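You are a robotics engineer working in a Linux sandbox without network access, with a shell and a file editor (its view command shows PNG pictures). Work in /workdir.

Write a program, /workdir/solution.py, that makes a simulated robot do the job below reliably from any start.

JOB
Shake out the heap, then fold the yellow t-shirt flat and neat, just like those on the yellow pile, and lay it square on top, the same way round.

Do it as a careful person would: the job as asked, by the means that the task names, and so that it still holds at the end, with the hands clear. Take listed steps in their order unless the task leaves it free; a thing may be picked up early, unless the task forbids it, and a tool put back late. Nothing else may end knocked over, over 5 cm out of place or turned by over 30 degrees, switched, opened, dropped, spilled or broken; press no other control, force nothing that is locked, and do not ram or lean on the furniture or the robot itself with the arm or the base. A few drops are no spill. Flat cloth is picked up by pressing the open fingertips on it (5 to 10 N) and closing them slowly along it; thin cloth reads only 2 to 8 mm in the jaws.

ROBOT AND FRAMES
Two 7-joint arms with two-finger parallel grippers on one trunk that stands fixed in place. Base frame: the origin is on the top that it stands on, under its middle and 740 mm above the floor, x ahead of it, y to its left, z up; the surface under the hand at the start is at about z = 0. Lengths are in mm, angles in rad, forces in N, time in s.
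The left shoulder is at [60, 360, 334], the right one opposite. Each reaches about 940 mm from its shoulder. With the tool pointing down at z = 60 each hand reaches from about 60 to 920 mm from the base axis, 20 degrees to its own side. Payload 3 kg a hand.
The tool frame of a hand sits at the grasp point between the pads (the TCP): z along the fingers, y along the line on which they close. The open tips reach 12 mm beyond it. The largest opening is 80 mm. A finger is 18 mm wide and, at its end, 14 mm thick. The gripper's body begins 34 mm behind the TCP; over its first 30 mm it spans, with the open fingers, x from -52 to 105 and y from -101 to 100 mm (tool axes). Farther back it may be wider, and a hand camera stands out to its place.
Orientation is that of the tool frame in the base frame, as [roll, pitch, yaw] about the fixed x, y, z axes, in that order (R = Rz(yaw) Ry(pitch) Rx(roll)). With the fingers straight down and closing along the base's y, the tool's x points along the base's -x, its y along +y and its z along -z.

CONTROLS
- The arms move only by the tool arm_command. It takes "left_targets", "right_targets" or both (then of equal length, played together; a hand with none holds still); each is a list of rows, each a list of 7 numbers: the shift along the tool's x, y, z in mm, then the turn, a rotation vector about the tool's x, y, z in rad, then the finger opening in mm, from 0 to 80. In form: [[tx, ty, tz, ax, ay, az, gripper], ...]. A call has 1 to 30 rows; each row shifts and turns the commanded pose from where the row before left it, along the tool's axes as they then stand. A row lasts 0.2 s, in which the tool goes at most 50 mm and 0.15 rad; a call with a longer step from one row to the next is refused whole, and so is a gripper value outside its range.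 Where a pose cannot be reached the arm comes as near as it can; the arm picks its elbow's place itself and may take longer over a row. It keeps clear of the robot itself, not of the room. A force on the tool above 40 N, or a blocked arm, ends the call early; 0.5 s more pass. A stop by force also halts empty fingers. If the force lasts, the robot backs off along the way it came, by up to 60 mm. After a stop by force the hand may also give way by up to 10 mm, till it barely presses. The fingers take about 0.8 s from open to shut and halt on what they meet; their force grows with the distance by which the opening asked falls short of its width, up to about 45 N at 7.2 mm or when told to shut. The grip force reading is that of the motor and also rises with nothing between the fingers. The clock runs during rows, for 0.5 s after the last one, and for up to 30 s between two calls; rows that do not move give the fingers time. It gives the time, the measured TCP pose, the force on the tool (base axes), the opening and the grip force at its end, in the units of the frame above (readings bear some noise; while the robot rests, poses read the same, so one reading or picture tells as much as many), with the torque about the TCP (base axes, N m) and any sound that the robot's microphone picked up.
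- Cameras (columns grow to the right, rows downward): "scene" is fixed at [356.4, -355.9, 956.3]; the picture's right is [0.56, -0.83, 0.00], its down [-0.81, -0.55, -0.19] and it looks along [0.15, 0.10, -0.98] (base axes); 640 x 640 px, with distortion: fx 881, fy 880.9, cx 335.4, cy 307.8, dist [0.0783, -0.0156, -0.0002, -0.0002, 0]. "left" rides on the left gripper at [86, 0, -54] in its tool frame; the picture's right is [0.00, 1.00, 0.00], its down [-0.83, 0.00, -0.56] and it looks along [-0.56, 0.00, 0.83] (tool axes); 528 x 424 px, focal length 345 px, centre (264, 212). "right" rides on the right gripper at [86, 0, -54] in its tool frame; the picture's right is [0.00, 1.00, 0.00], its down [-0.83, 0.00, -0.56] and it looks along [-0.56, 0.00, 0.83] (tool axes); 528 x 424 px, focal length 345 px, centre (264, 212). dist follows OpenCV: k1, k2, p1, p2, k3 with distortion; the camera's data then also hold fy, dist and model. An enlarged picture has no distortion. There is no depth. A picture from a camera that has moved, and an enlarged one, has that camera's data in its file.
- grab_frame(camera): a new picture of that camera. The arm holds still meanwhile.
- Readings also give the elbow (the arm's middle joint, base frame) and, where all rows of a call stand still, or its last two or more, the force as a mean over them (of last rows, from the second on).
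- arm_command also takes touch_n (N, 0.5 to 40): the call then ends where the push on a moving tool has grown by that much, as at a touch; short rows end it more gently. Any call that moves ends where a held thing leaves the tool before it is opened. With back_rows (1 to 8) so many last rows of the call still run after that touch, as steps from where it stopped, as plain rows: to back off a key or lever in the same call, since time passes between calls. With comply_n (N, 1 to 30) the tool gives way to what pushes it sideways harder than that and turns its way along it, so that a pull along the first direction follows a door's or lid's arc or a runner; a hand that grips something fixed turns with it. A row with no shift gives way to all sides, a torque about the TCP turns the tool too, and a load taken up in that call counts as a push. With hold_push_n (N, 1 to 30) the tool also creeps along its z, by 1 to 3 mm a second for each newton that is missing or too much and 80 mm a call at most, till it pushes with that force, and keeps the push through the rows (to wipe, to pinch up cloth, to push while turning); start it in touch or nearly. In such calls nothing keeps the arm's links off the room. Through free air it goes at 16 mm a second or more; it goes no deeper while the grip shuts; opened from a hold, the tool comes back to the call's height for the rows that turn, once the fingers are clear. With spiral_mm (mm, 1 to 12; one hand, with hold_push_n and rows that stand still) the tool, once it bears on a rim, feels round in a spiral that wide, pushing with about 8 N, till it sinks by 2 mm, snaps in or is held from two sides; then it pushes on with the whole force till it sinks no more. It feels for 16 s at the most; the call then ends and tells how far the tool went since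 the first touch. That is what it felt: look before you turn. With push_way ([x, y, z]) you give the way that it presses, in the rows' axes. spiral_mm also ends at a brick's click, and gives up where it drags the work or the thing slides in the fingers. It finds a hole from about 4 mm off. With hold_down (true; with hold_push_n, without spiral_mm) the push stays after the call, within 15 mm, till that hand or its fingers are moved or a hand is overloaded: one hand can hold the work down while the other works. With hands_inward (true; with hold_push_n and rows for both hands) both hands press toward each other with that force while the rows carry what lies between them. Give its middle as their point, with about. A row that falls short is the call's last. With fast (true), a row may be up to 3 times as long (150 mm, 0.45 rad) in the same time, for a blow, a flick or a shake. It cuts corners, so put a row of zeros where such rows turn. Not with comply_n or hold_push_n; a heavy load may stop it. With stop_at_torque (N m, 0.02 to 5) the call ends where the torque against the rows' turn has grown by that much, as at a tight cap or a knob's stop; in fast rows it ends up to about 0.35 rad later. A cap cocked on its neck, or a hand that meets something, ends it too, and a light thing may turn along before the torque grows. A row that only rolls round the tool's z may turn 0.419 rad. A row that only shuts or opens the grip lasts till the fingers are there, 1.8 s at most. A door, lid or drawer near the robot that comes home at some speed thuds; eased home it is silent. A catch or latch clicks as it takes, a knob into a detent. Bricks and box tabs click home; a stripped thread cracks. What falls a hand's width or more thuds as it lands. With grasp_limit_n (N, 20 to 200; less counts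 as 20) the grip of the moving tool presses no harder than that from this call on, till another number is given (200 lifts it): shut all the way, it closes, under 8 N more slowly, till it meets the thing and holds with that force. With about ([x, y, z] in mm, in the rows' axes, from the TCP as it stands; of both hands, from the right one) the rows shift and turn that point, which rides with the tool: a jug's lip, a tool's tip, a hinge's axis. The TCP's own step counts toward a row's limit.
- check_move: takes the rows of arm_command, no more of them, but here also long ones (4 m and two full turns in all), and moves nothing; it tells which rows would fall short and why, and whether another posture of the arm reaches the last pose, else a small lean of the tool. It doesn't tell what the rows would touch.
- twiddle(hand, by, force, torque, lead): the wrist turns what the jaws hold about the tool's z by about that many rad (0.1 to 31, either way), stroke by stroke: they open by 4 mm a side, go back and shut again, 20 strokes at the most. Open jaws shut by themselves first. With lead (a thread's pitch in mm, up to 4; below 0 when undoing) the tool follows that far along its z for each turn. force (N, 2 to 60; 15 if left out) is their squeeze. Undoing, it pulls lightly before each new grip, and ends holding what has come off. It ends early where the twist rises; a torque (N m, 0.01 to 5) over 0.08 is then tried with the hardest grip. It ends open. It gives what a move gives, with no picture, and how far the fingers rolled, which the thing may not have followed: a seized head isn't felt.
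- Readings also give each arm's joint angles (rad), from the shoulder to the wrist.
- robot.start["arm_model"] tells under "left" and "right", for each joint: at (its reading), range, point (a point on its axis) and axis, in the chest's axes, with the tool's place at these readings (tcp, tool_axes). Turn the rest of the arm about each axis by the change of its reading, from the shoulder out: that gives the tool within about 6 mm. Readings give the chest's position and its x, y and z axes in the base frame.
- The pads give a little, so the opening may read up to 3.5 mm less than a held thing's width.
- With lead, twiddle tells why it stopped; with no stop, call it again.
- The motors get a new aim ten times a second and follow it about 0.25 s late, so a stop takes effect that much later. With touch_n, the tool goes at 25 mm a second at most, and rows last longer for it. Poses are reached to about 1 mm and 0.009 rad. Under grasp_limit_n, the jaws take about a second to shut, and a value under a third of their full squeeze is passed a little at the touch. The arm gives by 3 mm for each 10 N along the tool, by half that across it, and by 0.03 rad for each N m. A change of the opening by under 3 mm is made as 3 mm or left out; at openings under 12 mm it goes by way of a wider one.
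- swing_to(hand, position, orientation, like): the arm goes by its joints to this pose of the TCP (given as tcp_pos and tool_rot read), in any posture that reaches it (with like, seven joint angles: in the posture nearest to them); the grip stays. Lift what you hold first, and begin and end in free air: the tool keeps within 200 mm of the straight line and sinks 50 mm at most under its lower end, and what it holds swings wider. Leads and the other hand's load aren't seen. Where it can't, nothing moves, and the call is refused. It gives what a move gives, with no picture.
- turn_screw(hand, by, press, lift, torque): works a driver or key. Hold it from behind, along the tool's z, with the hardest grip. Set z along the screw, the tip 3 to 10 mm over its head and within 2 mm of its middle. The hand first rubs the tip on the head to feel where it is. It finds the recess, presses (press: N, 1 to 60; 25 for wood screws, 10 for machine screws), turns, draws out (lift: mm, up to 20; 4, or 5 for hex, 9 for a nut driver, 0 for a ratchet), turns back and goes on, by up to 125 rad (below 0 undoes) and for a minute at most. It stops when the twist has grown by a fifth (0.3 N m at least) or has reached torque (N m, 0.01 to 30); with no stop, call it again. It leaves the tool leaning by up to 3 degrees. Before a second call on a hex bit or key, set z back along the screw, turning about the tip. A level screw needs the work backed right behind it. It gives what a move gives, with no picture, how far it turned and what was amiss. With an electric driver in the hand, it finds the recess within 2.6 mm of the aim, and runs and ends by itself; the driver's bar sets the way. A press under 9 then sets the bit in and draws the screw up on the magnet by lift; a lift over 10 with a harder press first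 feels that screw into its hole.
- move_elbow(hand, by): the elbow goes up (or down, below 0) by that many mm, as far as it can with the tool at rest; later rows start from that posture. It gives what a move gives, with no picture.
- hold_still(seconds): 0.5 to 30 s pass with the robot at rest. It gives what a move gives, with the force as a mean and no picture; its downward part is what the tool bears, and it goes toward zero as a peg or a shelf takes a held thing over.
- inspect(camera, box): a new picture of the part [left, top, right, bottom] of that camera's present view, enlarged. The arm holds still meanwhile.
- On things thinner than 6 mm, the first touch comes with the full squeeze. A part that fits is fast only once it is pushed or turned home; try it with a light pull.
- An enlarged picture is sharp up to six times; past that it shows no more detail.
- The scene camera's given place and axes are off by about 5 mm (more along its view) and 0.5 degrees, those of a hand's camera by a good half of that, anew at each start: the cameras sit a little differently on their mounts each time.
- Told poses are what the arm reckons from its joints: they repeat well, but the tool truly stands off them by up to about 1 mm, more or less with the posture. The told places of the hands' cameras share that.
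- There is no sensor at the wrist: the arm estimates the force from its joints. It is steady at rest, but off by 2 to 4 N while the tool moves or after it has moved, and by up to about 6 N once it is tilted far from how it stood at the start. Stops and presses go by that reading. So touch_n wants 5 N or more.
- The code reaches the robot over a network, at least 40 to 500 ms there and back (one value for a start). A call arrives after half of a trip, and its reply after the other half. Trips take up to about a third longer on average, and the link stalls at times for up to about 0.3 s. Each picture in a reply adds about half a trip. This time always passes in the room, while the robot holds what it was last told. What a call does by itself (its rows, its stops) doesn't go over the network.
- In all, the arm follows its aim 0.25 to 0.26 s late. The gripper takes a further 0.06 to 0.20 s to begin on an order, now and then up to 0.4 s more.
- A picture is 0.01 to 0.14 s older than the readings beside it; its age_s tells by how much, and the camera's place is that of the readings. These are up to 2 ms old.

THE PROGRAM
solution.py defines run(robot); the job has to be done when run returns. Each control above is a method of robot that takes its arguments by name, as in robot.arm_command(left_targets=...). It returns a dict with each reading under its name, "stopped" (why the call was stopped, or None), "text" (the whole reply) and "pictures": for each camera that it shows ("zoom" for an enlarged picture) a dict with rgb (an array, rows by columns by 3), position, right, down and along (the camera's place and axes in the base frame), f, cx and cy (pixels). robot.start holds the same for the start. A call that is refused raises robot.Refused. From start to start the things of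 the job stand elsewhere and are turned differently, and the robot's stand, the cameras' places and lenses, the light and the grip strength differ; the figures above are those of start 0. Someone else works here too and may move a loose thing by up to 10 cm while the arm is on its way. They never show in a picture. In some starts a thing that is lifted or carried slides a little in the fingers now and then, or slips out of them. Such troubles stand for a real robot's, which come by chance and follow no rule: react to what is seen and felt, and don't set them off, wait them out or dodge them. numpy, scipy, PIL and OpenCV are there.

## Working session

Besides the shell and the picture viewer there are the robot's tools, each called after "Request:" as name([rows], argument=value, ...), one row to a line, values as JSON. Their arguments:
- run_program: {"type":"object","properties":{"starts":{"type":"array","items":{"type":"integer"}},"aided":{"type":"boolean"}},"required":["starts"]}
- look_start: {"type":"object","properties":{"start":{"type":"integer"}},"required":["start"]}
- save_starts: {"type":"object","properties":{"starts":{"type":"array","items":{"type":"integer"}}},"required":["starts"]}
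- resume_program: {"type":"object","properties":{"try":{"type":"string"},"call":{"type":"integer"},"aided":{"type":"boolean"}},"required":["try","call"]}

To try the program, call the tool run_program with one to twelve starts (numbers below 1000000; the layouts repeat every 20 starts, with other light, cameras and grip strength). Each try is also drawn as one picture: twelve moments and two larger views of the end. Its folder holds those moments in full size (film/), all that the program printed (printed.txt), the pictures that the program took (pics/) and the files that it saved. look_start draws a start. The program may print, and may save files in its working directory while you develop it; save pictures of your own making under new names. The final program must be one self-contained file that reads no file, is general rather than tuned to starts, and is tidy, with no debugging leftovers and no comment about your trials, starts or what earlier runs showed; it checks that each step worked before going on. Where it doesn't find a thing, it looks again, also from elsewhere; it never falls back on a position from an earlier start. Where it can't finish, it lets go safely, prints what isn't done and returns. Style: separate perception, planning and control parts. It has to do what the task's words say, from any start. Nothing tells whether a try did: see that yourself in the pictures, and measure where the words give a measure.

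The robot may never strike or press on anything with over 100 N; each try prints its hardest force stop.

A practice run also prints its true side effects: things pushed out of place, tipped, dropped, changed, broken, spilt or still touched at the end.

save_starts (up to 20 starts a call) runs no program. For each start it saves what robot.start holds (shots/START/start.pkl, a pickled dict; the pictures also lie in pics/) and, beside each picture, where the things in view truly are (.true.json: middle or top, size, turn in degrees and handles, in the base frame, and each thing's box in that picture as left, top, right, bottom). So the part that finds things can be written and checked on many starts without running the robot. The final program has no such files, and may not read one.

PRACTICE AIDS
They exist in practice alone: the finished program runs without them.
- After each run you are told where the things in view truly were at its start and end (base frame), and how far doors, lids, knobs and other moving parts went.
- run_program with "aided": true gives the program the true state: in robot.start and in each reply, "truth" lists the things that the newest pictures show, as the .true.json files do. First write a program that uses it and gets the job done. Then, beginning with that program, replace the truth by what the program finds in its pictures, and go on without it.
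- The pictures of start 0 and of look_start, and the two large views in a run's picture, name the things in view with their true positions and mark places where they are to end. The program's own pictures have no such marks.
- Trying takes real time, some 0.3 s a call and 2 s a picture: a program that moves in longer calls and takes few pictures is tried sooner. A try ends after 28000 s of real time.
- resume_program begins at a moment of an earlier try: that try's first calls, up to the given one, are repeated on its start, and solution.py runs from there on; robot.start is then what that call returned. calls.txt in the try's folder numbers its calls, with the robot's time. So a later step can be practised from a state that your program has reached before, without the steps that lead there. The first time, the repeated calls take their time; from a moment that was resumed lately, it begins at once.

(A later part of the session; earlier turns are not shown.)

View /workdir/view/a.png

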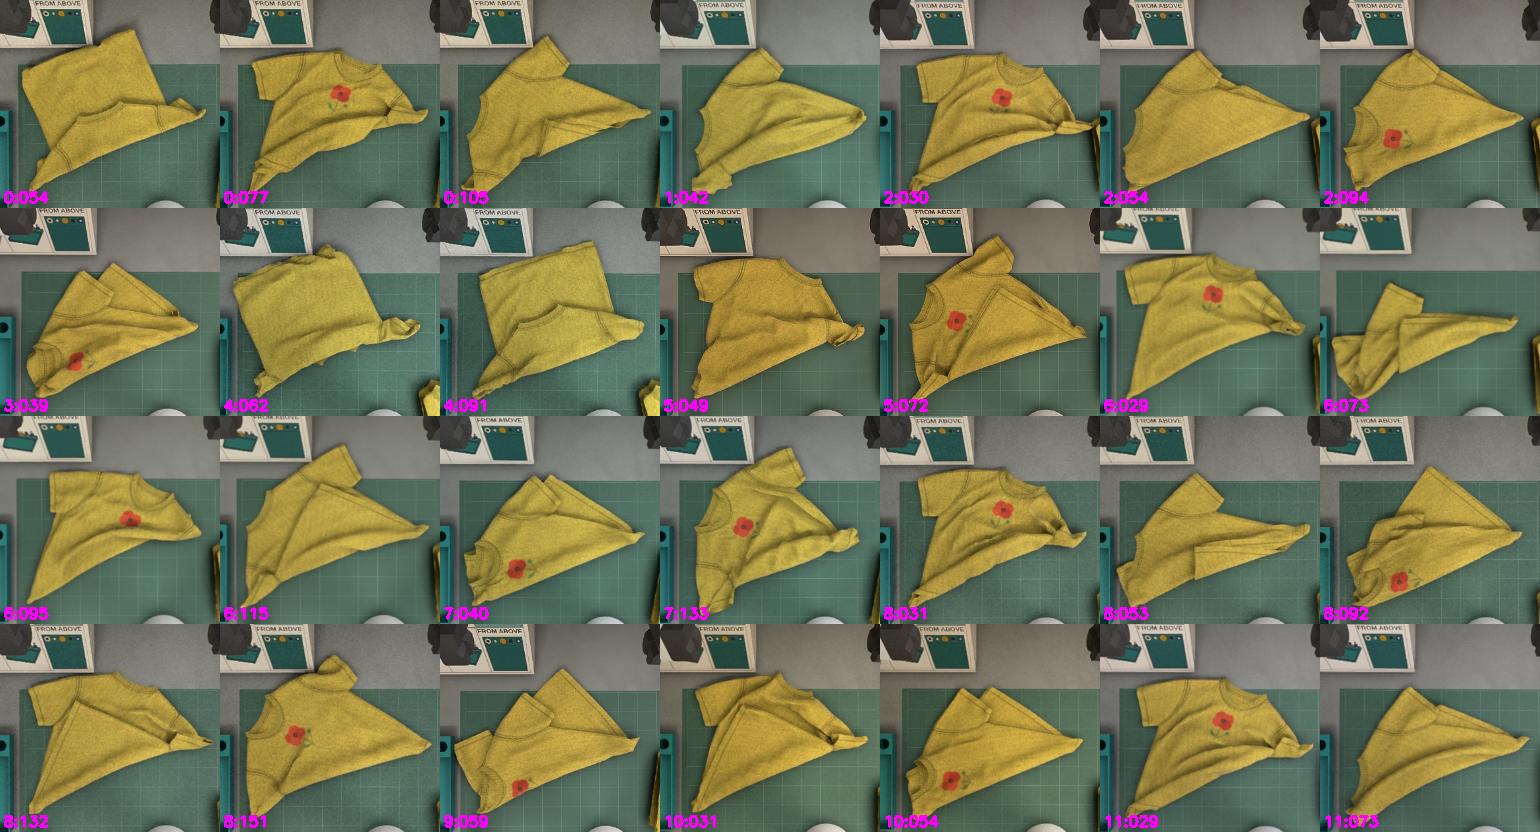

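```bash
cd /workdir && ls && wc -l src/*.py && cat build.sh && cat src/a_control.py
```

```text
build.sh
e1.py
kin.py
lib0.py
log.txt
mock.py
mont.py
ov.py
pics
runs
seq.py
shots
solution.py
src
src_v1
src_v2
src_v3
start0
surv.py
t_k.py
t_match.py
t_mock.py
t_probe.py
t_probe2.py
t_probe3.py
t_see.py
tools.py
view
x
  154 src/a_control.py
   77 src/b2_shirt.py
  102 src/b_see.py
  175 src/c_plan.py
  254 src/d_job.py
   31 src/dev.py
  793 total
cd /workdir; cat src/a_control.py src/b_see.py src/b2_shirt.py src/c_plan.py src/d_job.py $1 src/dev.py > solution.py
from itertools import product

import cv2
import numpy as np
from scipy.optimize import minimize
from scipy.spatial.transform import Rotation

HANDS = ("left", "right")
SHOULDER = {"left": np.array([60.0, 360.0, 334.0]), "right": np.array([60.0, -360.0, 334.0])}
FINGERS_DOWN = np.diag([-1.0, 1.0, -1.0])


class Setback(Exception):
    """A step did not work; the hands let go and the shirt is looked at anew."""


def norm(v):
    return np.linalg.norm(v, axis=-1)


def unit(v):
    v = np.asarray(v, float)
    return v / np.maximum(norm(v), 1e-9)[..., None]


def heading(v):
    return float(np.degrees(np.arctan2(v[1], v[0])))


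def direction(degrees):
    return np.array([np.cos(np.radians(degrees)), np.sin(np.radians(degrees))])


def left_of(v):
    return np.array([-v[1], v[0]])


def turning(degrees):
    return np.column_stack([direction(degrees), direction(degrees + 90)])


def wrap(degrees, period=360.0):
    return (degrees + period / 2) % period - period / 2


def pose(xy, z, yaw, pitch=0.0, roll=0.0):
    """A hand's pose. With all angles 0 the fingers point down, close along y and the camera is on
    the -x side; pitch leans the fingers toward the camera's side, roll toward the hand's left."""
    return np.array([xy[0], xy[1], z, yaw, pitch, roll], float)


def moved(p, x=0.0, y=0.0, z=0.0):
    return p + [x, y, z, 0, 0, 0]


def tool_axes(p):
    return Rotation.from_euler("ZYX", p[..., 3:], degrees=True).as_matrix() @ FINGERS_DOWN


def table_height(p):
    """The height of the TCP at which the fingertips, leaning as in this pose, meet the bare table."""
    lean = np.radians(p[4])
    return 12.3 * np.cos(lean) + 9 * abs(np.sin(lean))


class Arms:
    """Moves the hands through poses and keeps their last readings."""

    def __init__(self, robot):
        self.robot = robot
        self.readings = robot.start
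        self.opening = {h: 80.0 if self.width(h) > 20 else 0.0 for h in HANDS}
        self.angles = {h: np.zeros(3) for h in HANDS}
        self._read_angles()

    def _read_angles(self):
        for hand in HANDS:
            axes = Rotation.from_euler("xyz", self.readings[hand + "_tool_rot"]).as_matrix()
            angles = Rotation.from_matrix(axes @ FINGERS_DOWN).as_euler("ZYX", degrees=True)
            angles[0] = self.angles[hand][0] + wrap(angles[0] - self.angles[hand][0])
            self.angles[hand] = angles

    def width(self, hand):
        return self.readings[hand + "_gripper_width"]

    def pose(self, hand):
        return np.array([*self.readings[hand + "_tcp_pos"], *self.angles[hand]])

    def poses(self, hands=HANDS):
        return {h: self.pose(h) for h in hands}

    def _send(self, rows, **options):
        self.readings = self.robot.arm_command(**{h + "_targets": r for h, r in rows.items()}, **options)
        for hand in rows:
            self.opening[hand] = rows[hand][-1][6]
        if self.readings["stopped"]:
            self._read_angles()
            raise Setback(self.readings["stopped"])

    def play(self, tracks, openings):
        """Runs the hands along tracks, which hold one pose for each row."""
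        for first in range(0, len(next(iter(tracks.values()))), 30):
            rows, goals = {}, {}
            for h, track in tracks.items():
                poses = np.vstack([self.pose(h), track[first:first + 30]])
                back = tool_axes(poses[:-1]).transpose(0, 2, 1)
                shifts = (back @ np.diff(poses[:, :3], axis=0)[:, :, None])[:, :, 0]
                turns = Rotation.from_matrix(back @ tool_axes(poses[1:])).as_rotvec()
                rows[h] = np.column_stack([shifts, turns, openings[h][first:first + 30]])
                goals[h], self.angles[h] = poses[-1], poses[-1, 3:]
            fast = any(norm(r[:, :3]).max() > 49.9 or norm(r[:, 3:6]).max() > 0.149 for r in rows.values())
            self._send({h: r.tolist() for h, r in rows.items()}, **({"fast": True} if fast else {}))
            for h, goal in goals.items():
                off = Rotation.from_euler("xyz", self.readings[h + "_tool_rot"]).inv() * Rotation.from_matrix(tool_axes(goal))
                if norm(self.pose(h)[:3] - goal[:3]) > 15 or off.magnitude() > 0.06:
                    self._read_angles()
                    raise Setback("the %s hand fell short" % h)

    def restore_posture(self, hand, goal, joints):
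        """Brings an arm whose elbow has drifted back to these joint angles."""
        if np.abs(np.subtract(self.readings[hand + "_joint angles"], joints)).max() > 0.35:
            try:
                self.readings = self.robot.swing_to(hand=hand, position=goal[:3].tolist(), like=joints,
                                                    orientation=Rotation.from_matrix(tool_axes(goal)).as_euler("xyz").tolist())
            except self.robot.Refused:
                return
            self.angles[hand] = goal[3:]
            self._read_angles()

    def pinch(self, grips, push=6.0):
        """Presses the open fingertips, which stand just over these poses, on the cloth and closes them along it."""
        def still(opening, lift=0):
            return [0, 0, -lift, 0, 0, 0, opening]

        opening = self.opening[next(iter(grips))]
        self._send({h: [still(opening)] * 5 for h in grips}, hold_push_n=push)
        bare = [h for h in grips if self.pose(h)[2] < table_height(grips[h]) + 1.2]
        pressed = [h for h in grips if h not in bare]
        if bare:
            self._send({h: [still(opening, 3), still(0)] for h in bare})
        if pressed:
            try:
                self._send({h: [still(opening / 2), still(0)] for h in pressed}, hold_push_n=push)
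            except Setback:
                self._send({h: [still(0, 1), still(0)] for h in pressed})
        self.check_hold(grips)

    def check_hold(self, hands):
        for hand in hands:
            if self.width(hand) < 1.0:
                raise Setback("nothing in the %s hand" % hand)

    def picture(self, camera):
        return self.robot.grab_frame(camera=camera)["pictures"][camera]
```

```bash
cd /workdir && cat src/b_see.py src/b2_shirt.py
```

```text
# ---------------------------------------------------------------- perception

MAP_X, MAP_Y = (-60, 760), (-780, 160)


def project(picture, points):
    d = np.asarray(points, float) - picture["position"]
    depth = np.maximum(d @ picture["along"], 1e-6)
    return (picture["cx"] + picture["f"] * (d @ picture["right"]) / depth,
            picture["cy"] + picture["f"] * (d @ picture["down"]) / depth)


def plan_view(picture, z):
    """The picture laid out on the plane at height z: one pixel a millimetre, column = x, row = y."""
    x, y = np.meshgrid(np.arange(*MAP_X), np.arange(*MAP_Y))
    u, v = project(picture, np.dstack([x, y, np.full(x.shape, z)]))
    return cv2.remap(np.ascontiguousarray(picture["rgb"]), u.astype("f4"), v.astype("f4"), cv2.INTER_LINEAR)


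MAP_ORIGIN = np.array([MAP_X[0], MAP_Y[0]], float)


def disc(radius):
    return cv2.getStructuringElement(cv2.MORPH_ELLIPSE, (2 * radius + 1, 2 * radius + 1))


def yellow(rgb):
    r, g, b = cv2.split(cv2.GaussianBlur(rgb, (0, 0), 0.8).astype("f4") + 1)
    return ((np.minimum(r, g) - b) / np.maximum(r, g) > 0.3) & (r > 0.9 * g) & (g > 18)


def red(rgb):
    r, g, b = cv2.split(cv2.GaussianBlur(rgb, (0, 0), 1.0).astype("f4") + 1)
    return (r > 1.7 * g) & (r > 1.7 * b) & (r > 35)


class Patch:
    """A connected piece of yellow cloth in a plan view."""

    def __init__(self, contour, view):
        self.outline = contour[:, 0] + MAP_ORIGIN
        self.mask = np.zeros(view.shape[:2], "u1")
        cv2.drawContours(self.mask, [contour], 0, 1, -1)
        self.area = float(self.mask.sum())
        self.centre = np.argwhere(self.mask).mean(0)[::-1] + MAP_ORIGIN
        self.view = view
        tangent = np.roll(self.outline, 7, 0) - np.roll(self.outline, -7, 0)
        self.rim = self.outline[::3]
        self.normals = (tangent[:, ::-1] * [1, -1] / np.maximum(np.linalg.norm(tangent, axis=1), 1)[:, None])[::3]

    def inward(self, point, radius=40):
        """The direction from an outline point into the cloth."""
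        inside = np.argwhere(self.mask)[:, ::-1] + MAP_ORIGIN - point
        return unit(inside[np.linalg.norm(inside, axis=1) < radius].mean(0))

    def fill(self, point, radius=40):
        inside = np.argwhere(self.mask)[:, ::-1] + MAP_ORIGIN - point
        return (np.linalg.norm(inside, axis=1) < radius).sum() / (np.pi * radius ** 2)

    def farthest_from(self, point):
        return self.outline[np.linalg.norm(self.outline - point, axis=1).argmax()]

    def extreme(self, way):
        return self.outline[(self.outline @ way).argmax()]


def cloth_patches(picture, z=4.0, without=None):
    view = plan_view(picture, z)
    mask = (yellow(view) | red(view)).astype("u1")
    if without is not None:
        mask[without > 0] = 0
    mask = cv2.morphologyEx(cv2.morphologyEx(mask, cv2.MORPH_CLOSE, disc(2)), cv2.MORPH_OPEN, disc(3))
    contours, _ = cv2.findContours(mask, cv2.RETR_EXTERNAL, cv2.CHAIN_APPROX_NONE)
    return [Patch(c, view) for c in contours if cv2.contourArea(c) > 12000]


class Pile:
    def __init__(self, patch, top):
        (x, y), size, angle = cv2.minAreaRect(patch.outline.astype("f4"))
        self.centre, self.top = np.array([x, y]), top
        self.size = np.sort(size)
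        self.heading = wrap(angle + (0 if size[0] > size[1] else 90), 180)
        self.outline = cv2.convexHull(patch.outline.astype("f4"))[:, 0]

    def box(self):
        low, high = self.outline.min(0) - 12, self.outline.max(0) + 12
        return low[0], high[0], low[1], high[1], self.top

    def hides(self, picture, z):
        """What the pile covers of that picture's plan view at height z."""
        eye = picture["position"]
        shadow = [eye[:2] + (self.outline - eye[:2]) * (eye[2] - z) / (eye[2] - h) for h in (0, self.top)]
        mask = np.zeros((MAP_Y[1] - MAP_Y[0], MAP_X[1] - MAP_X[0]), "u1")
        cv2.fillConvexPoly(mask, cv2.convexHull((np.vstack(shadow) - MAP_ORIGIN).astype("i4")), 1)
        return cv2.dilate(mask, disc(7))


def find_pile(picture):
    patches = cloth_patches(picture, 40.0)
    return Pile(max(patches, key=lambda p: (red(p.view) & (p.mask > 0)).sum()), 42.0)


def polyline(corners, step):
    """Evenly spaced points along a line of corners, and the normals to its right."""
    points, normals = [], []
    for a, b in zip(corners[:-1], corners[1:]):
        count = max(1, round(np.linalg.norm(b - a) / step))
        points += [a + (b - a) * (k + 0.5) / count for k in range(count)]
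        normals += [-left_of(unit(b - a))] * count
    return np.array(points), np.array(normals)


class Pattern:
    """The flat shirt: first coordinate from the hem toward the collar, second across."""
    HEM, ARMPIT, CUFF, TIP, NECK = (np.array(p, float) for p in ((0, 150), (255, 152), (242, 192), (331, 247), (427, 50)))
    HALF = np.array([(0, 0), HEM, ARMPIT, CUFF, TIP, NECK, (416, 25), (414, 0)])
    CORNERS = np.vstack([HALF * [1, -1], HALF[-2::-1]])
    POINTS, NORMALS = polyline(CORNERS, 6)
    FAR_PART = POINTS[:, 1] < 60


class Shirt:
    """The pattern laid over a patch of cloth."""

    def __init__(self, patch, origin, angle):
        self.patch, self.origin, self.angle = patch, np.array(origin, float), float(angle)

    def place(self, local):
        return np.asarray(local, float) @ turning(self.angle).T + self.origin

    def local(self, points):
        return (np.asarray(points, float) - self.origin) @ turning(self.angle)

    def gaps(self):
        """For each pattern point, the nearest outline point that faces the same way, and how far off it is."""
        points, normals = self.place(Pattern.POINTS), Pattern.NORMALS @ turning(self.angle).T
        distance = np.linalg.norm(points[:, None] - self.patch.rim, axis=2) + 1000 * (normals @ self.patch.normals.T < 0.8)
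        nearest = distance.argmin(1)
        return self.patch.rim[nearest], distance.min(1)

    def settle(self, part):
        for tolerance in (16, 12, 10, 8, 7, 7):
            points, normals = self.place(Pattern.POINTS), Pattern.NORMALS @ turning(self.angle).T
            targets, gap = self.gaps()
            weight = np.exp(-0.5 * (gap / tolerance) ** 2) * part
            pivot = self.place((200, 0))
            lever = ((points - pivot) * normals[:, ::-1] * [1, -1]).sum(1) / 200
            a = np.column_stack([normals, lever])
            step = np.linalg.solve((a.T * weight) @ a + np.eye(3), (a.T * weight) @ ((targets - points) * normals).sum(1))
            self.angle += np.degrees(step[2] / 200)
            self.origin = pivot + step[:2] - 200 * direction(self.angle)
        self.fit = np.exp(-0.5 * (self.gaps()[1] / 9) ** 2)
        return self

    def edge(self, across, end):
        """Where the cloth really ends toward the collar (end 1) or the hem (end -1), at this distance from the middle."""
        rim = self.local(self.patch.outline)
        along = rim[abs(rim[:, 1] - across) < 5, 0]
        if not len(along):
            raise Setback("the shirt's edge is not where it should be")
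        return end * (end * along).max()

    def quality(self, part):
        return float(self.fit[part].mean())


def find_shirt(patch, guess, part, slack=70, twist=20):
    """The best fit near a guess of that part of the pattern's outline."""
    shirts = []
    for angle in guess.angle + np.arange(-twist, twist + 1, 4):
        pivot = guess.place((200, 0))
        points = (Pattern.POINTS[part] - (200, 0)) @ turning(angle).T + pivot
        i, j = np.nonzero(Pattern.NORMALS[part] @ turning(angle).T @ patch.normals.T > 0.95)
        votes, xs, ys = np.histogram2d(*(patch.rim[j] - points[i]).T, bins=slack // 2, range=[(-slack, slack)] * 2)
        x, y = np.unravel_index(cv2.GaussianBlur(votes, (0, 0), 1.5).argmax(), votes.shape)
        shirts.append(Shirt(patch, pivot + (xs[x] + 2, ys[y] + 2) - 200 * direction(angle), angle).settle(part))
    return max(shirts, key=lambda shirt: shirt.quality(part))
```

```bash
cd /workdir && cat src/c_plan.py src/dev.py
```

```text
# ---------------------------------------------------------------- planning

SURVEY = pose((430, -240), 500, 0, 34)
PARK = pose((480, 230), 420, -30)
POSTURES = {"left": [0.3, -0.38, 0.0, 2.24, 0.0, 1.28, -0.22], "right": [0.11, -0.14, 0.11, 1.76, 0.15, 2.09, 0.25]}
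# What stands round the free part of the table: x from, x to, y from, y to, height.
SURROUNDINGS = np.array([(740, 900, -900, 400, 900), (528, 740, -175, 250, 40), (542, 740, -175, 250, 80),
                         (557, 740, -175, 250, 130), (575, 740, -175, 250, 270), (105, 370, 28, 260, 28),
                         (-100, 95, 45, 260, 110), (-60, 55, -55, 55, 900), (450, 640, -740, -525, 52),
                         (-60, 135, -440, -280, 400)], float)
# The corners of a hand's body, then its fingertips; and balls (x, y, z, radius) that fill hand and wrist. Tool axes.
HAND_POINTS = np.array([(x, y, z) for z in (-34, -80) for x, y in ((105, 25), (105, -25), (32, 100), (32, -100), (-32, 100),
                                                                    (-32, -100), (-52, 0), (0, 50), (0, -50))]
                       + [(x, y, 10) for x in (-9, 9) for y in (-32, 32)], float)
HAND_BALLS = np.array([(0, 0, -260, 42), (0, 0, -207, 45), (0, 0, -160, 47), (0, 0, -115, 42), (0, -68, -66, 30),
                       (0, 0, -66, 40), (0, 68, -66, 30), (82, 0, -56, 24)], float)
UPPER_ARM, FOREARM = 326.0, 393.0
WRIST_MIDDLE = {"left": -45.0, "right": 45.0}
TRAVEL_HEIGHT = 300.0


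def on_tool(poses, points):
    return poses[:, None, :3] + points @ tool_axes(poses).transpose(0, 2, 1)


def arm_shape(hand, poses):
    """For each pose: how far the wrist is from the shoulder, and balls that stand for the arm with its elbow up."""
    shoulder, fingers = SHOULDER[hand], tool_axes(poses)[:, :, 2]
    flange = poses[:, :3] - 207 * fingers
    radial = unit((flange - shoulder) * [1, 1, 0])
    out = unit(radial - (radial * fingers).sum(1)[:, None] * fingers)
    wrist = flange - 88 * out
    span, way = norm(wrist - shoulder)[:, None], unit(wrist - shoulder)
    part = np.clip((UPPER_ARM ** 2 - FOREARM ** 2 + span ** 2) / (2 * span), -UPPER_ARM, UPPER_ARM)
    elbow = shoulder + part * way + np.sqrt(UPPER_ARM ** 2 - part ** 2) * unit([0, 0, 1] - way[:, 2:] * way)
    side = 70 * np.cross([0, 0, 1], radial)
    bulge = wrist - 88 * np.sign(shoulder[1]) * np.cross(out, fingers)
    links = np.concatenate([np.linspace(shoulder - side, shoulder + side, 3, axis=1), np.linspace(shoulder, elbow, 4, axis=1)[:, 1:],
                            np.linspace(elbow, wrist, 6, axis=1)[:, 1:], np.linspace(bulge, bulge + 0.4 * (elbow - wrist), 3, axis=1),
                            on_tool(poses, HAND_BALLS[:, :3])], axis=1)
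    return span[:, 0], links


ARM_RADII = np.array([62] * 6 + [58, 55, 52, 50, 50, 47, 38, 30] + list(HAND_BALLS[:, 3]))


def arm_gap(left, right):
    return (norm(left[..., :, None, :] - right[..., None, :, :]) - ARM_RADII[:, None] - ARM_RADII).min((-1, -2))


class Planner:
    """Chooses hand poses that the arms reach and that keep clear of the room and of each other.
    A strain is how much of a safety margin a pose uses up; at 1 nothing of it is left."""

    def __init__(self):
        self.pile = None

    def own_strain(self, hand, poses):
        span, links = arm_shape(hand, poses)
        x, y, z = np.hstack([links[:, 9:16], on_tool(poses, HAND_POINTS)]).transpose(2, 0, 1)
        boxes = np.vstack([SURROUNDINGS] + ([self.pile.box()] if self.pile else [])).T[:, :, None, None]
        room = np.max([boxes[0] - x, x - boxes[1], boxes[2] - y, y - boxes[3], z - boxes[4]], axis=0).min(0)
        room[:, :7] -= ARM_RADII[9:16]
        room = np.minimum(room.min(1), z[:, :-4].min(1))
        return np.maximum(0, np.column_stack([(275 - span) / 45, (span - 675) / 32, (12 - room) / 13])), links

    @staticmethod
    def pair_strain(left, right):
        return np.maximum(0, (50 - arm_gap(left, right)) / 45)

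    def pinches(self, wishes):
        """Grips for wishes (point, heading to close along, liked yaw or None) by hand; and their cost."""
        best = {}
        for hand, (point, closing, liked) in wishes.items():
            bearing = heading(point - SHOULDER[hand][:2])
            middle, poses, costs = bearing + WRIST_MIDDLE[hand], [], []
            for swerve, half_turn, pitch in product(range(-75, 91, 15), (0, 180), range(-36, 37, 6)):
                yaw = middle + wrap(closing - 90 + swerve + half_turn - middle)
                if abs(yaw - middle) < 152 and (liked is None or abs(yaw - liked) < 95):
                    p = pose(point + direction(yaw) * 8 * np.sin(np.radians(pitch)), 0, yaw, pitch)
                    poses.append(moved(p, z=table_height(p) + 2))
                    costs.append(abs(swerve) + 0.5 * abs(pitch) + 0.3 * abs(yaw - (bearing if liked is None else liked)))
            strain, links = self.own_strain(hand, np.array(poses))
            costs = costs + 80 * (strain ** 2).sum(1) + 1000 * (strain.max(1) > 1)
            order = np.argsort(costs)[:50]
            best[hand] = np.array(poses)[order], costs[order], links[order]
        if len(best) == 2:
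            strain = self.pair_strain(best["left"][2][:, None], best["right"][2][None])
            costs = best["left"][1][:, None] + best["right"][1] + 80 * strain ** 2 + 1000 * (strain > 1)
            picks = dict(zip(HANDS, np.unravel_index(costs.argmin(), costs.shape)))
        else:
            picks = {h: 0 for h in best}
        if costs.min() > 1000:
            raise Setback("no way to reach %s" % [np.round(wish[0]).tolist() for wish in wishes.values()])
        return {h: best[h][0][k] for h, k in picks.items()}, costs.min()

    def tracks(self, now, opening, legs):
        """Poses and finger openings, row by row, for legs: poses by hand, with 'speed' in mm/s,
        'rows' at least, 'open' in mm and 'exact' where the hands may not lean to make room."""
        hands = [h for h in HANDS if any(h in leg for leg in legs)]
        track, openings, exact = {h: [now[h]] for h in HANDS}, {h: [opening[h]] for h in hands}, []
        for leg in legs:
            change = {h: leg[h] - track[h][-1] if h in leg else np.zeros(6) for h in HANDS}
            step = leg.get("speed", 240.0) * 0.2
            turn = np.clip(step / 6, 8, 18)
            count = int(np.ceil(max(leg.get("rows", 1), *(max(norm(c[:3]) / step, norm(c[3:]) / turn) for c in change.values()))))
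            for h in HANDS:
                track[h] += [track[h][-1] + change[h] * k / count for k in range(1, count + 1)]
            for h in hands:
                openings[h] += [leg["open"] if h in leg and "open" in leg else openings[h][-1]] * count
            exact += [False] * (count - 1) + [leg.get("exact", False)]
        return self.leant({h: np.array(t[1:]) for h, t in track.items()}, hands, np.array(exact)), {h: o[1:] for h, o in openings.items()}

    def leant(self, track, hands, exact):
        """The tracks of these hands, leant smoothly and no more than reach and room call for."""
        shape = (len(exact), len(hands), 2)
        resting = {h: arm_shape(h, track[h])[1] for h in HANDS if h not in hands}

        def poses(leans):
            return {h: track[h] + np.pad(leans[:, k], ((0, 0), (4, 0))) for k, h in enumerate(hands)}

        def strains(leans):
            own = {h: self.own_strain(h, p) for h, p in poses(leans).items()}
            links = dict(resting, **{h: o[1] for h, o in own.items()})
            return np.column_stack([o[0] for o in own.values()] + [self.pair_strain(links["left"], links["right"])])

        def cost(flat):
            leans = flat.reshape(shape)
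            strain = 4000 * (strains(leans) ** 2).sum(1)
            nudges = 0.02 * np.eye(2 * len(hands)).reshape(-1, *shape[1:])
            slope = np.column_stack([(4000 * (strains(leans + n) ** 2).sum(1) - strain) / 0.02 for n in nudges]).reshape(shape)
            steps = np.diff(leans, axis=0, prepend=0)
            slope += 2 * leans - 2 * 15 * np.diff(steps, axis=0, append=0)
            return strain.sum() + (leans ** 2).sum() + 15 * (steps ** 2).sum(), slope.ravel()

        leans = np.zeros(shape)
        if strains(leans)[~exact].any():
            limits = np.repeat(np.where(exact, 0.0, 55.0), 2 * len(hands))
            leans = minimize(cost, leans.ravel(), jac=True, method="L-BFGS-B", bounds=list(zip(-limits, limits)),
                             options=dict(maxiter=40, ftol=1e-4)).x.reshape(shape)
        worst = strains(leans)
        note('  plan', len(exact), 'strain', worst.max(0), 'at', worst.max(1).argmax(), 'lean', np.abs(leans).max((0, 2)))
        if worst[2:].max(initial=0) > 1.3:
            raise Setback("no room for the arms")
        return poses(leans)

    @staticmethod
    def route(hand, start, goal, **options):
        """Legs that take a hand round its shoulder to a pose, turning early."""
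        centre = SHOULDER[hand][:2]
        polar = np.array([[heading(p[:2] - centre), norm(p[:2] - centre)] for p in (start, goal)])
        legs = []
        for share in (1 / 3, 2 / 3, 1):
            bearing, radius = polar[0] + share * (polar[1] - polar[0])
            p = start + min(1, 1.5 * share) * (goal - start)
            p[:2] = centre + radius * direction(bearing)
            legs.append({hand: p, "speed": 600, **options})
        return legs

    @staticmethod
    def swing(start, goal, **options):
        """Legs that take two hands from one pair of poses to another, turning about their middle."""
        lines = np.array([(pair["left"] - pair["right"])[:2] for pair in (start, goal)])
        axes = [90 + wrap(heading(line) - 90) for line in lines]
        count = 1 + int(abs(axes[1] - axes[0]) / 20)
        legs = []
        for share in np.arange(1, count + 1) / count:
            left, right = (start[h] + share * (goal[h] - start[h]) for h in HANDS)
            half = direction(np.interp(share, (0, 1), axes)) * np.interp(share, (0, 1), norm(lines)) / 2
            middle = (left[:2] + right[:2]) / 2
            left[:2], right[:2] = middle + half, middle - half
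            legs.append(dict(left=left, right=right, **options))
        return legs


import time as _t, json as _j, traceback as _tb
_log=open('log.txt','w')
def _f(x):
    if isinstance(x,dict): return '{'+' '.join(f'{k}:{_f(v)}' for k,v in x.items())+'}'
    if isinstance(x,(list,tuple,np.ndarray)): return '['+' '.join(_f(v) for v in x)+']'
    if isinstance(x,(float,np.floating)): return '%.0f'%x if abs(x)>=20 else '%.2f'%x
    return str(x)
def note(*a):
    _log.write(' '.join(_f(x) for x in a)+'\n'); _log.flush()
class _Spy:
    def __init__(s,r): s._r=r; s.start=r.start; s.Refused=r.Refused; s.n=0; s.t0=_t.time()
    def __getattr__(s,name):
        def call(**kw):
            r=getattr(s._r,name)(**kw); s.n+=1
            if 'left_tcp_pos' in r:
                hs=[h for h in HANDS if h+'_targets' in kw] or HANDS
                note(' #%d t=%.1f/%d'%(s.n,r['t'],_t.time()-s.t0),'PUSH' if 'hold_push_n' in kw else '' if name=='arm_command' else name,*[f"{h[0]}{_f(r[h+'_tcp_pos'])} w{r[h+'_gripper_width']} F{np.round(r[h+'_ft_force']).astype(int).tolist()} q3={r[h+'_joint angles'][2]:.1f} e{_f(r[h+'_elbow'])}" for h in hs],(r['stopped'] or '')[:110],*[l[:200] for l in r['text'].split('\n') if 'out of reach' in l or 'sound' in l or 'heard' in l])
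            elif 'truth' in r:
                T=r['truth']; T=T['things'] if isinstance(T,dict) else T
                for t in T:
                    if t['name']=='yellow t-shirt': note(' #%d TRUE'%s.n,kw.get('camera'),t.get('own_corners'),t.get('neck'),t.get('lies_open'),t.get('top_z'),'box',t.get('corners'))
            elif name=='grab_frame': note(' #%d PIC'%s.n,kw['camera'])
            return r
        return call
_run=run
def run(robot):
    try: _run(_Spy(robot))
    except Exception as e:
        note('EXC',_tb.format_exc()[-600:]); print('EXC',repr(e)[:150])
```

```bash
cd /workdir && cat src/d_job.py
```

```text
LAY = Shirt(None, (440, -358), 124)
FOLD = 92.0
PILE_VIEW = pose((250, -550), 380, 0, 34)


def shaking(leg, stroke, times):
    low = {h: moved(leg[h], z=-stroke) for h in HANDS if h in leg}
    high = {h: leg[h] for h in low}
    return [dict(low, speed=745), low, dict(high, speed=745), high] * times


def raised(poses, z, **options):
    return dict({h: moved(p, z=z) for h, p in poses.items()}, **options)


class Job:
    def __init__(self, robot):
        self.arms = Arms(robot)
        self.plan = Planner()

    def move(self, *legs):
        self.arms.play(*self.plan.tracks(self.arms.poses(), self.arms.opening, legs))

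    def rising(self):
        low = {h: pose(p, TRAVEL_HEIGHT, p[3]) for h, p in self.arms.poses().items() if p[2] < TRAVEL_HEIGHT - 20}
        return ([dict(low, speed=550)] if low else []), dict(self.arms.poses(), **low)

    def view_from(self, place):
        legs, now = self.rising()
        for hand, goal in (("left", PARK), ("right", place)):
            if norm(now[hand] - goal) > 8:
                legs += self.plan.route(hand, now[hand], goal, open=80)
        self.move(*legs, dict(right=place, exact=True))
        self.arms.restore_posture("left", PARK, POSTURES["left"])
        if place is SURVEY:
            self.arms.restore_posture("right", SURVEY, POSTURES["right"])
        return self.arms.picture("right")

    def survey(self, name=''):
        picture = self.view_from(SURVEY)
        patches = cloth_patches(picture, without=self.plan.pile.hides(picture, 4.0))
        if not patches:
            raise Setback("no shirt in view")
        cloth = max(patches, key=lambda p: p.area)
        note('look', name, 'area', cloth.area, 'red', (red(cloth.view) & (cloth.mask > 0)).sum())
        return cloth

    def look_at_pile(self):
        self.plan.pile = pile = find_pile(self.view_from(PILE_VIEW))
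        note('pile', pile.centre, pile.heading, pile.size)

    def take(self, wishes, opening=40.0, push=6.0, over=0.0):
        grips, cost = self.plan.pinches(wishes)
        note('grips', grips, cost)
        legs, now = self.rising()
        for hand in reversed([h for h in HANDS if h in grips]):
            legs += self.plan.route(hand, now[hand], moved(grips[hand], z=TRAVEL_HEIGHT), open=opening)
        self.move(*legs, raised(grips, 90, speed=550), raised(grips, 30 + over, exact=True), raised(grips, 6 + over, exact=True))
        self.arms.pinch(grips, push)
        return grips

    def let_go(self, hands, opening=30.0):
        here = self.arms.poses(hands)
        self.move(dict(here, open=opening, exact=True), raised(here, 40, exact=True), raised(here, 85))

    @staticmethod
    def tip_wish(cloth, tip, inset=20):
        inward = cloth.inward(tip)
        return tip + inset * inward, heading(inward) + 90, None

    def hang_and_lay(self, wish):
        grips = self.take({"right": wish})
        top = dict(right=pose((340, -130), 640, 35, -10), speed=500)
        end = np.array([560.0, -430.0])
        way = direction(127)
        self.move(raised(grips, 220, speed=400), top, *shaking(top, 145, 2))
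        start = pose(end + 500 * way, 530, 35, 0)
        self.move(dict(right=start, speed=300), dict(right=start, rows=2),
                  dict(right=pose(end + 40 * way, 40, 0, 0), speed=300), dict(right=pose(end, 25, 0, 0)))
        self.arms.check_hold(["right"])
        self.let_go(["right"], 40)

    def spread(self, wishes):
        """Lifts by two points, shakes, and lays the cloth down trailing away from the robot."""
        grips = self.take(wishes)
        line = (grips["left"] - grips["right"])[:2]
        axis, span = 90 + wrap(heading(line) - 90), min(norm(line), 485)
        end, out, half = np.array([262.0, -232.0]), direction(23), direction(113) * span / 2
        yaw = dict(left=np.clip(grips["left"][3] + 113 - axis, -110, -20), right=np.clip(grips["right"][3] + 113 - axis, -70, 110))

        def pair(ahead, z, **options):
            return dict(left=pose(end + ahead * out + half, z, yaw["left"]), right=pose(end + ahead * out - half, z, yaw["right"]), **options)

        top, lifted = pair(150, 450), raised(grips, 180, speed=350)
        self.move(lifted, *self.plan.swing(lifted, top, speed=350), *shaking(top, 120, 2))
        self.move(pair(295, 320), pair(295, 320, rows=2), pair(100, 127), pair(0, 30))
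        self.arms.check_hold(HANDS)
        self.let_go(HANDS, 40)

    def line_lay(self, shoulder, hem, hem_across):
        """Hangs the shirt from a line between a shoulder and the hem, and lays it turned over, that side folded on top."""
        axis = 90 + wrap(heading(shoulder - hem) - 90)
        grips = self.take(dict(left=(shoulder, axis + 90, axis - 180), right=(hem, axis + 90, axis - 180 * (axis > 100))))
        yaw = {h: grips[h][3] + LAY.angle - axis for h in HANDS}
        span = np.clip(norm(shoulder - hem), 325, 370) + (0, 4)[VAR % 2]
        note('line', yaw, norm(shoulder - hem))

        def pair(z, left, right, roll=0.0, **options):
            along = np.sqrt(span ** 2 - (left - right) ** 2)
            return dict(left=pose(LAY.place((15 + along, left)), z, yaw["left"], 0, roll * np.cos(np.radians(yaw["left"] - LAY.angle + 180))),
                        right=pose(LAY.place((15, right)), z, yaw["right"]), **options)

        top, lifted = pair(530, -110, -110), raised(grips, 180, speed=350)
        self.move(lifted, *self.plan.swing(lifted, top, speed=350), *shaking(top, 120, 2))
        self.move(pair(400, -285, -165), pair(400, -285, -165, rows=3), pair(355, -280, -165), pair(305, -225, -160), pair(245, -160, hem_across - 245))
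        self.arms.picture("left")
        self.move(pair(125, -35, hem_across - 128, 10), pair(50, FOLD - 40, hem_across - 40, 18), pair(24, FOLD, hem_across, 18, speed=150))
        self.arms.check_hold(HANDS)
        self.let_go(HANDS)

    def fold_over(self, wishes, hinge, across, opening=40.0, land=24):
        """Turns what the hands pinch over a line, given by a point and the way from it to the grips."""
        grips = self.take(wishes, opening)
        radius = {h: (grips[h][:2] - hinge) @ across for h in HANDS}
        legs = []
        for a in np.radians([15, 30, 45, 60, 75, 90, 105, 120, 135, 150, 162, 172, 180]):
            leg = {}
            for h in HANDS:
                r = radius[h] - 9 * a / np.pi
                p = leg[h] = grips[h].copy()
                p[:2] += across * (r * np.cos(a) - radius[h])
                p[2] += 0.88 * r * np.sin(a) + (land - 14) * a / np.pi
                p[4] *= max(0, 1 - a / 1.5)
            legs.append(dict(leg, speed=260))
        self.move(*legs, dict(legs[-1]))
        self.arms.check_hold(HANDS)
        self.let_go(HANDS)

    def carry(self, packet, angle):
        u = direction(angle)
        along = (packet.outline - packet.centre) @ u
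        across = (packet.outline - packet.centre) @ left_of(u)
        middle = (across[along < -40].max() + across[along < -40].min()) / 2
        edge = along[abs(across - middle) < 12].min()
        note('packet', along.max() - edge, across.max() - across.min())
        pile, turn = self.plan.pile, (90, -90)[VAR % 2]
        opening, inset = ((60, 14), (44, 10), (30, 7))[VAR % 3]
        point = packet.centre + u * (edge + inset) + left_of(u) * middle
        grip = self.take({"right": (point, angle, angle - turn)}, opening, 8, 6)["right"]
        length = along.max() - edge - inset
        arc = [dict(right=moved(grip, *(u * length * 0.8 * (1 - np.cos(a))), length * np.sin(a))) for a in np.radians([20, 45, 70, 90])]
        ahead = direction(pile.heading)
        yaw = pile.heading + turn + (grip[3] - (angle - turn))
        end = pile.centre - ahead * (length + inset) / 2 + ahead * inset

        def over(back, height, roll=0, **options):
            return dict(right=pose(end + ahead * back, pile.top + height, yaw, 0, -roll * np.sign(turn)), **options)

        hanging = moved(arc[-1]["right"], z=90)
        note('carry', turn, opening, 'end', end, yaw)
        self.move(*arc, dict(right=hanging), *[dict(leg, speed=200) for leg in self.plan.route("right", hanging, over(length + 5, length + 60)["right"])],
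                  over(length + 5, length + 40, rows=5))
        self.arms.picture("scene")
        self.move(over(length - 5, length + 12, speed=120), over(length * 0.8, length * 0.88, 10, speed=120), over(length * 0.45, length * 0.62, 20, speed=120),
                  over(22, 58, 25, speed=120), over(0, 26, 25, speed=80))
        self.arms.picture("scene")
        here = self.arms.pose("right")
        self.move(dict(right=here, open=26, exact=True), dict(right=moved(here, *(-ahead * 18), 36), exact=True), dict(right=moved(here, *(-ahead * 25), 110)))
        self.view_from(PILE_VIEW)
        self.arms.picture("scene")

    def run(self):
        global VAR
        VAR = globals().get('FORCE', int(abs(self.arms.pose('left')[0]) * 10) % 6)
        note('variant', VAR)
        self.move(dict({h: moved(p, z=max(0, 370 - p[2])) for h, p in self.arms.poses().items()}, speed=500))
        self.look_at_pile()
        for attempt in range(2):
            try:
                return self.attempt()
            except Setback as e:
                note('SETBACK', str(e)[:120])
                self.let_go(HANDS, 40)

    def open_out(self):
        cloth = self.survey('heap')
        hull = cv2.convexHull(cloth.outline.astype("f4"))
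        def merit(p):
            try:
                return cloth.fill(p) * 200 + self.plan.pinches({"right": self.tip_wish(cloth, p)})[1] * 0.5
            except Setback:
                return np.inf
        tip = min(cv2.approxPolyDP(hull, 6, True)[:, 0], key=merit)
        for k in range(7):
            self.hang_and_lay(self.tip_wish(cloth, tip))
            cloth = self.survey('cone')
            apex = cloth.extreme(direction(-55))
            tip = cloth.farthest_from(apex)
            length = norm(tip - apex)
            note('length', length, apex, tip)
            if length < 455:
                continue
            self.spread({"left": self.tip_wish(cloth, tip), "right": self.tip_wish(cloth, apex)})
            cloth = self.survey('diag')
            tip, corner = (cloth.extreme(direction(a)) for a in (113, -67))
            angle = heading(tip - corner) - 52
            guess = Shirt(cloth, corner - turning(angle) @ (0, -150), angle)
            part = Pattern.FAR_PART & (Pattern.POINTS[:, 0] > 5)
            shirt = find_shirt(cloth, guess, part, 50, 16)
            note('diag fit', shirt.origin, shirt.angle, shirt.quality(part), 'guess', guess.origin, guess.angle, 'third', cloth.extreme(direction(23)))
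            if shirt.quality(part) > 0.5:
                return shirt, corner + 22 * cloth.inward(corner)
        raise Setback("not opened")

    def attempt(self):
        shirt, hem = self.open_out()
        cloth = shirt.patch
        face_up = (red(cloth.view) & (cloth.mask > 0)).sum() > 300
        hem_across = 135
        for k in range(5):
            self.line_lay(shirt.place((shirt.edge(-FOLD, 1) - 16, -FOLD)), hem, hem_across)
            cloth = self.survey('line')
            shirt = find_shirt(cloth, LAY, Pattern.FAR_PART)
            face_up = not face_up or (red(cloth.view) & (cloth.mask > 0)).sum() > 100
            note('fit', shirt.origin, shirt.angle, shirt.quality(Pattern.FAR_PART), 'face up', face_up)
            if shirt.quality(Pattern.FAR_PART) < 0.35:
                raise Setback('not flat')
            if k and not face_up:
                break
            hem, hem_across = shirt.place((shirt.edge(-FOLD, -1) + 16, -FOLD)), FOLD
        rim = shirt.local(cloth.outline)
        near = [rim[abs(rim[:, 0] - a) < 15, 1].max() for a in (40, 120, 200, 280, 350)]
        note('near edge', near)
        line = np.clip((np.mean(near) - 184 - FOLD) / 2, -100, -80)
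        axes = turning(shirt.angle)
        corner = cloth.extreme(axes @ unit((-1, -1))) + axes @ (15, 14)
        tip = cloth.extreme(axes @ unit((0.35, -1))) + axes @ (-12, 14)
        self.fold_over(dict(left=(tip, shirt.angle + 90, shirt.angle - 180), right=(corner, shirt.angle + 90, shirt.angle - 180)), shirt.place((0, line)), direction(shirt.angle - 90))
        cloth = self.survey('strip')
        rim = shirt.local(cloth.outline)
        note('strip', [(rim[abs(rim[:, 0] - a) < 15, 1].min(), rim[abs(rim[:, 0] - a) < 15, 1].max()) for a in (40, 120, 200, 280, 350)], rim[:, 0].min(), rim[:, 0].max())
        far_corner = cloth.extreme(axes @ (-1, -1)) + axes @ (14, 16)
        near_corner = cloth.extreme(axes @ (-1, 1)) + axes @ (14, -16)
        top = rim[:, 0].max()
        self.fold_over(dict(left=(far_corner, shirt.angle, shirt.angle - 270), right=(near_corner, shirt.angle, shirt.angle - 90)),
                       shirt.place((top - 210, 0)), -direction(shirt.angle), land=30)
        packet = self.survey('packet')
        self.carry(packet, shirt.angle)


def run(robot):
    Job(robot).run()
```

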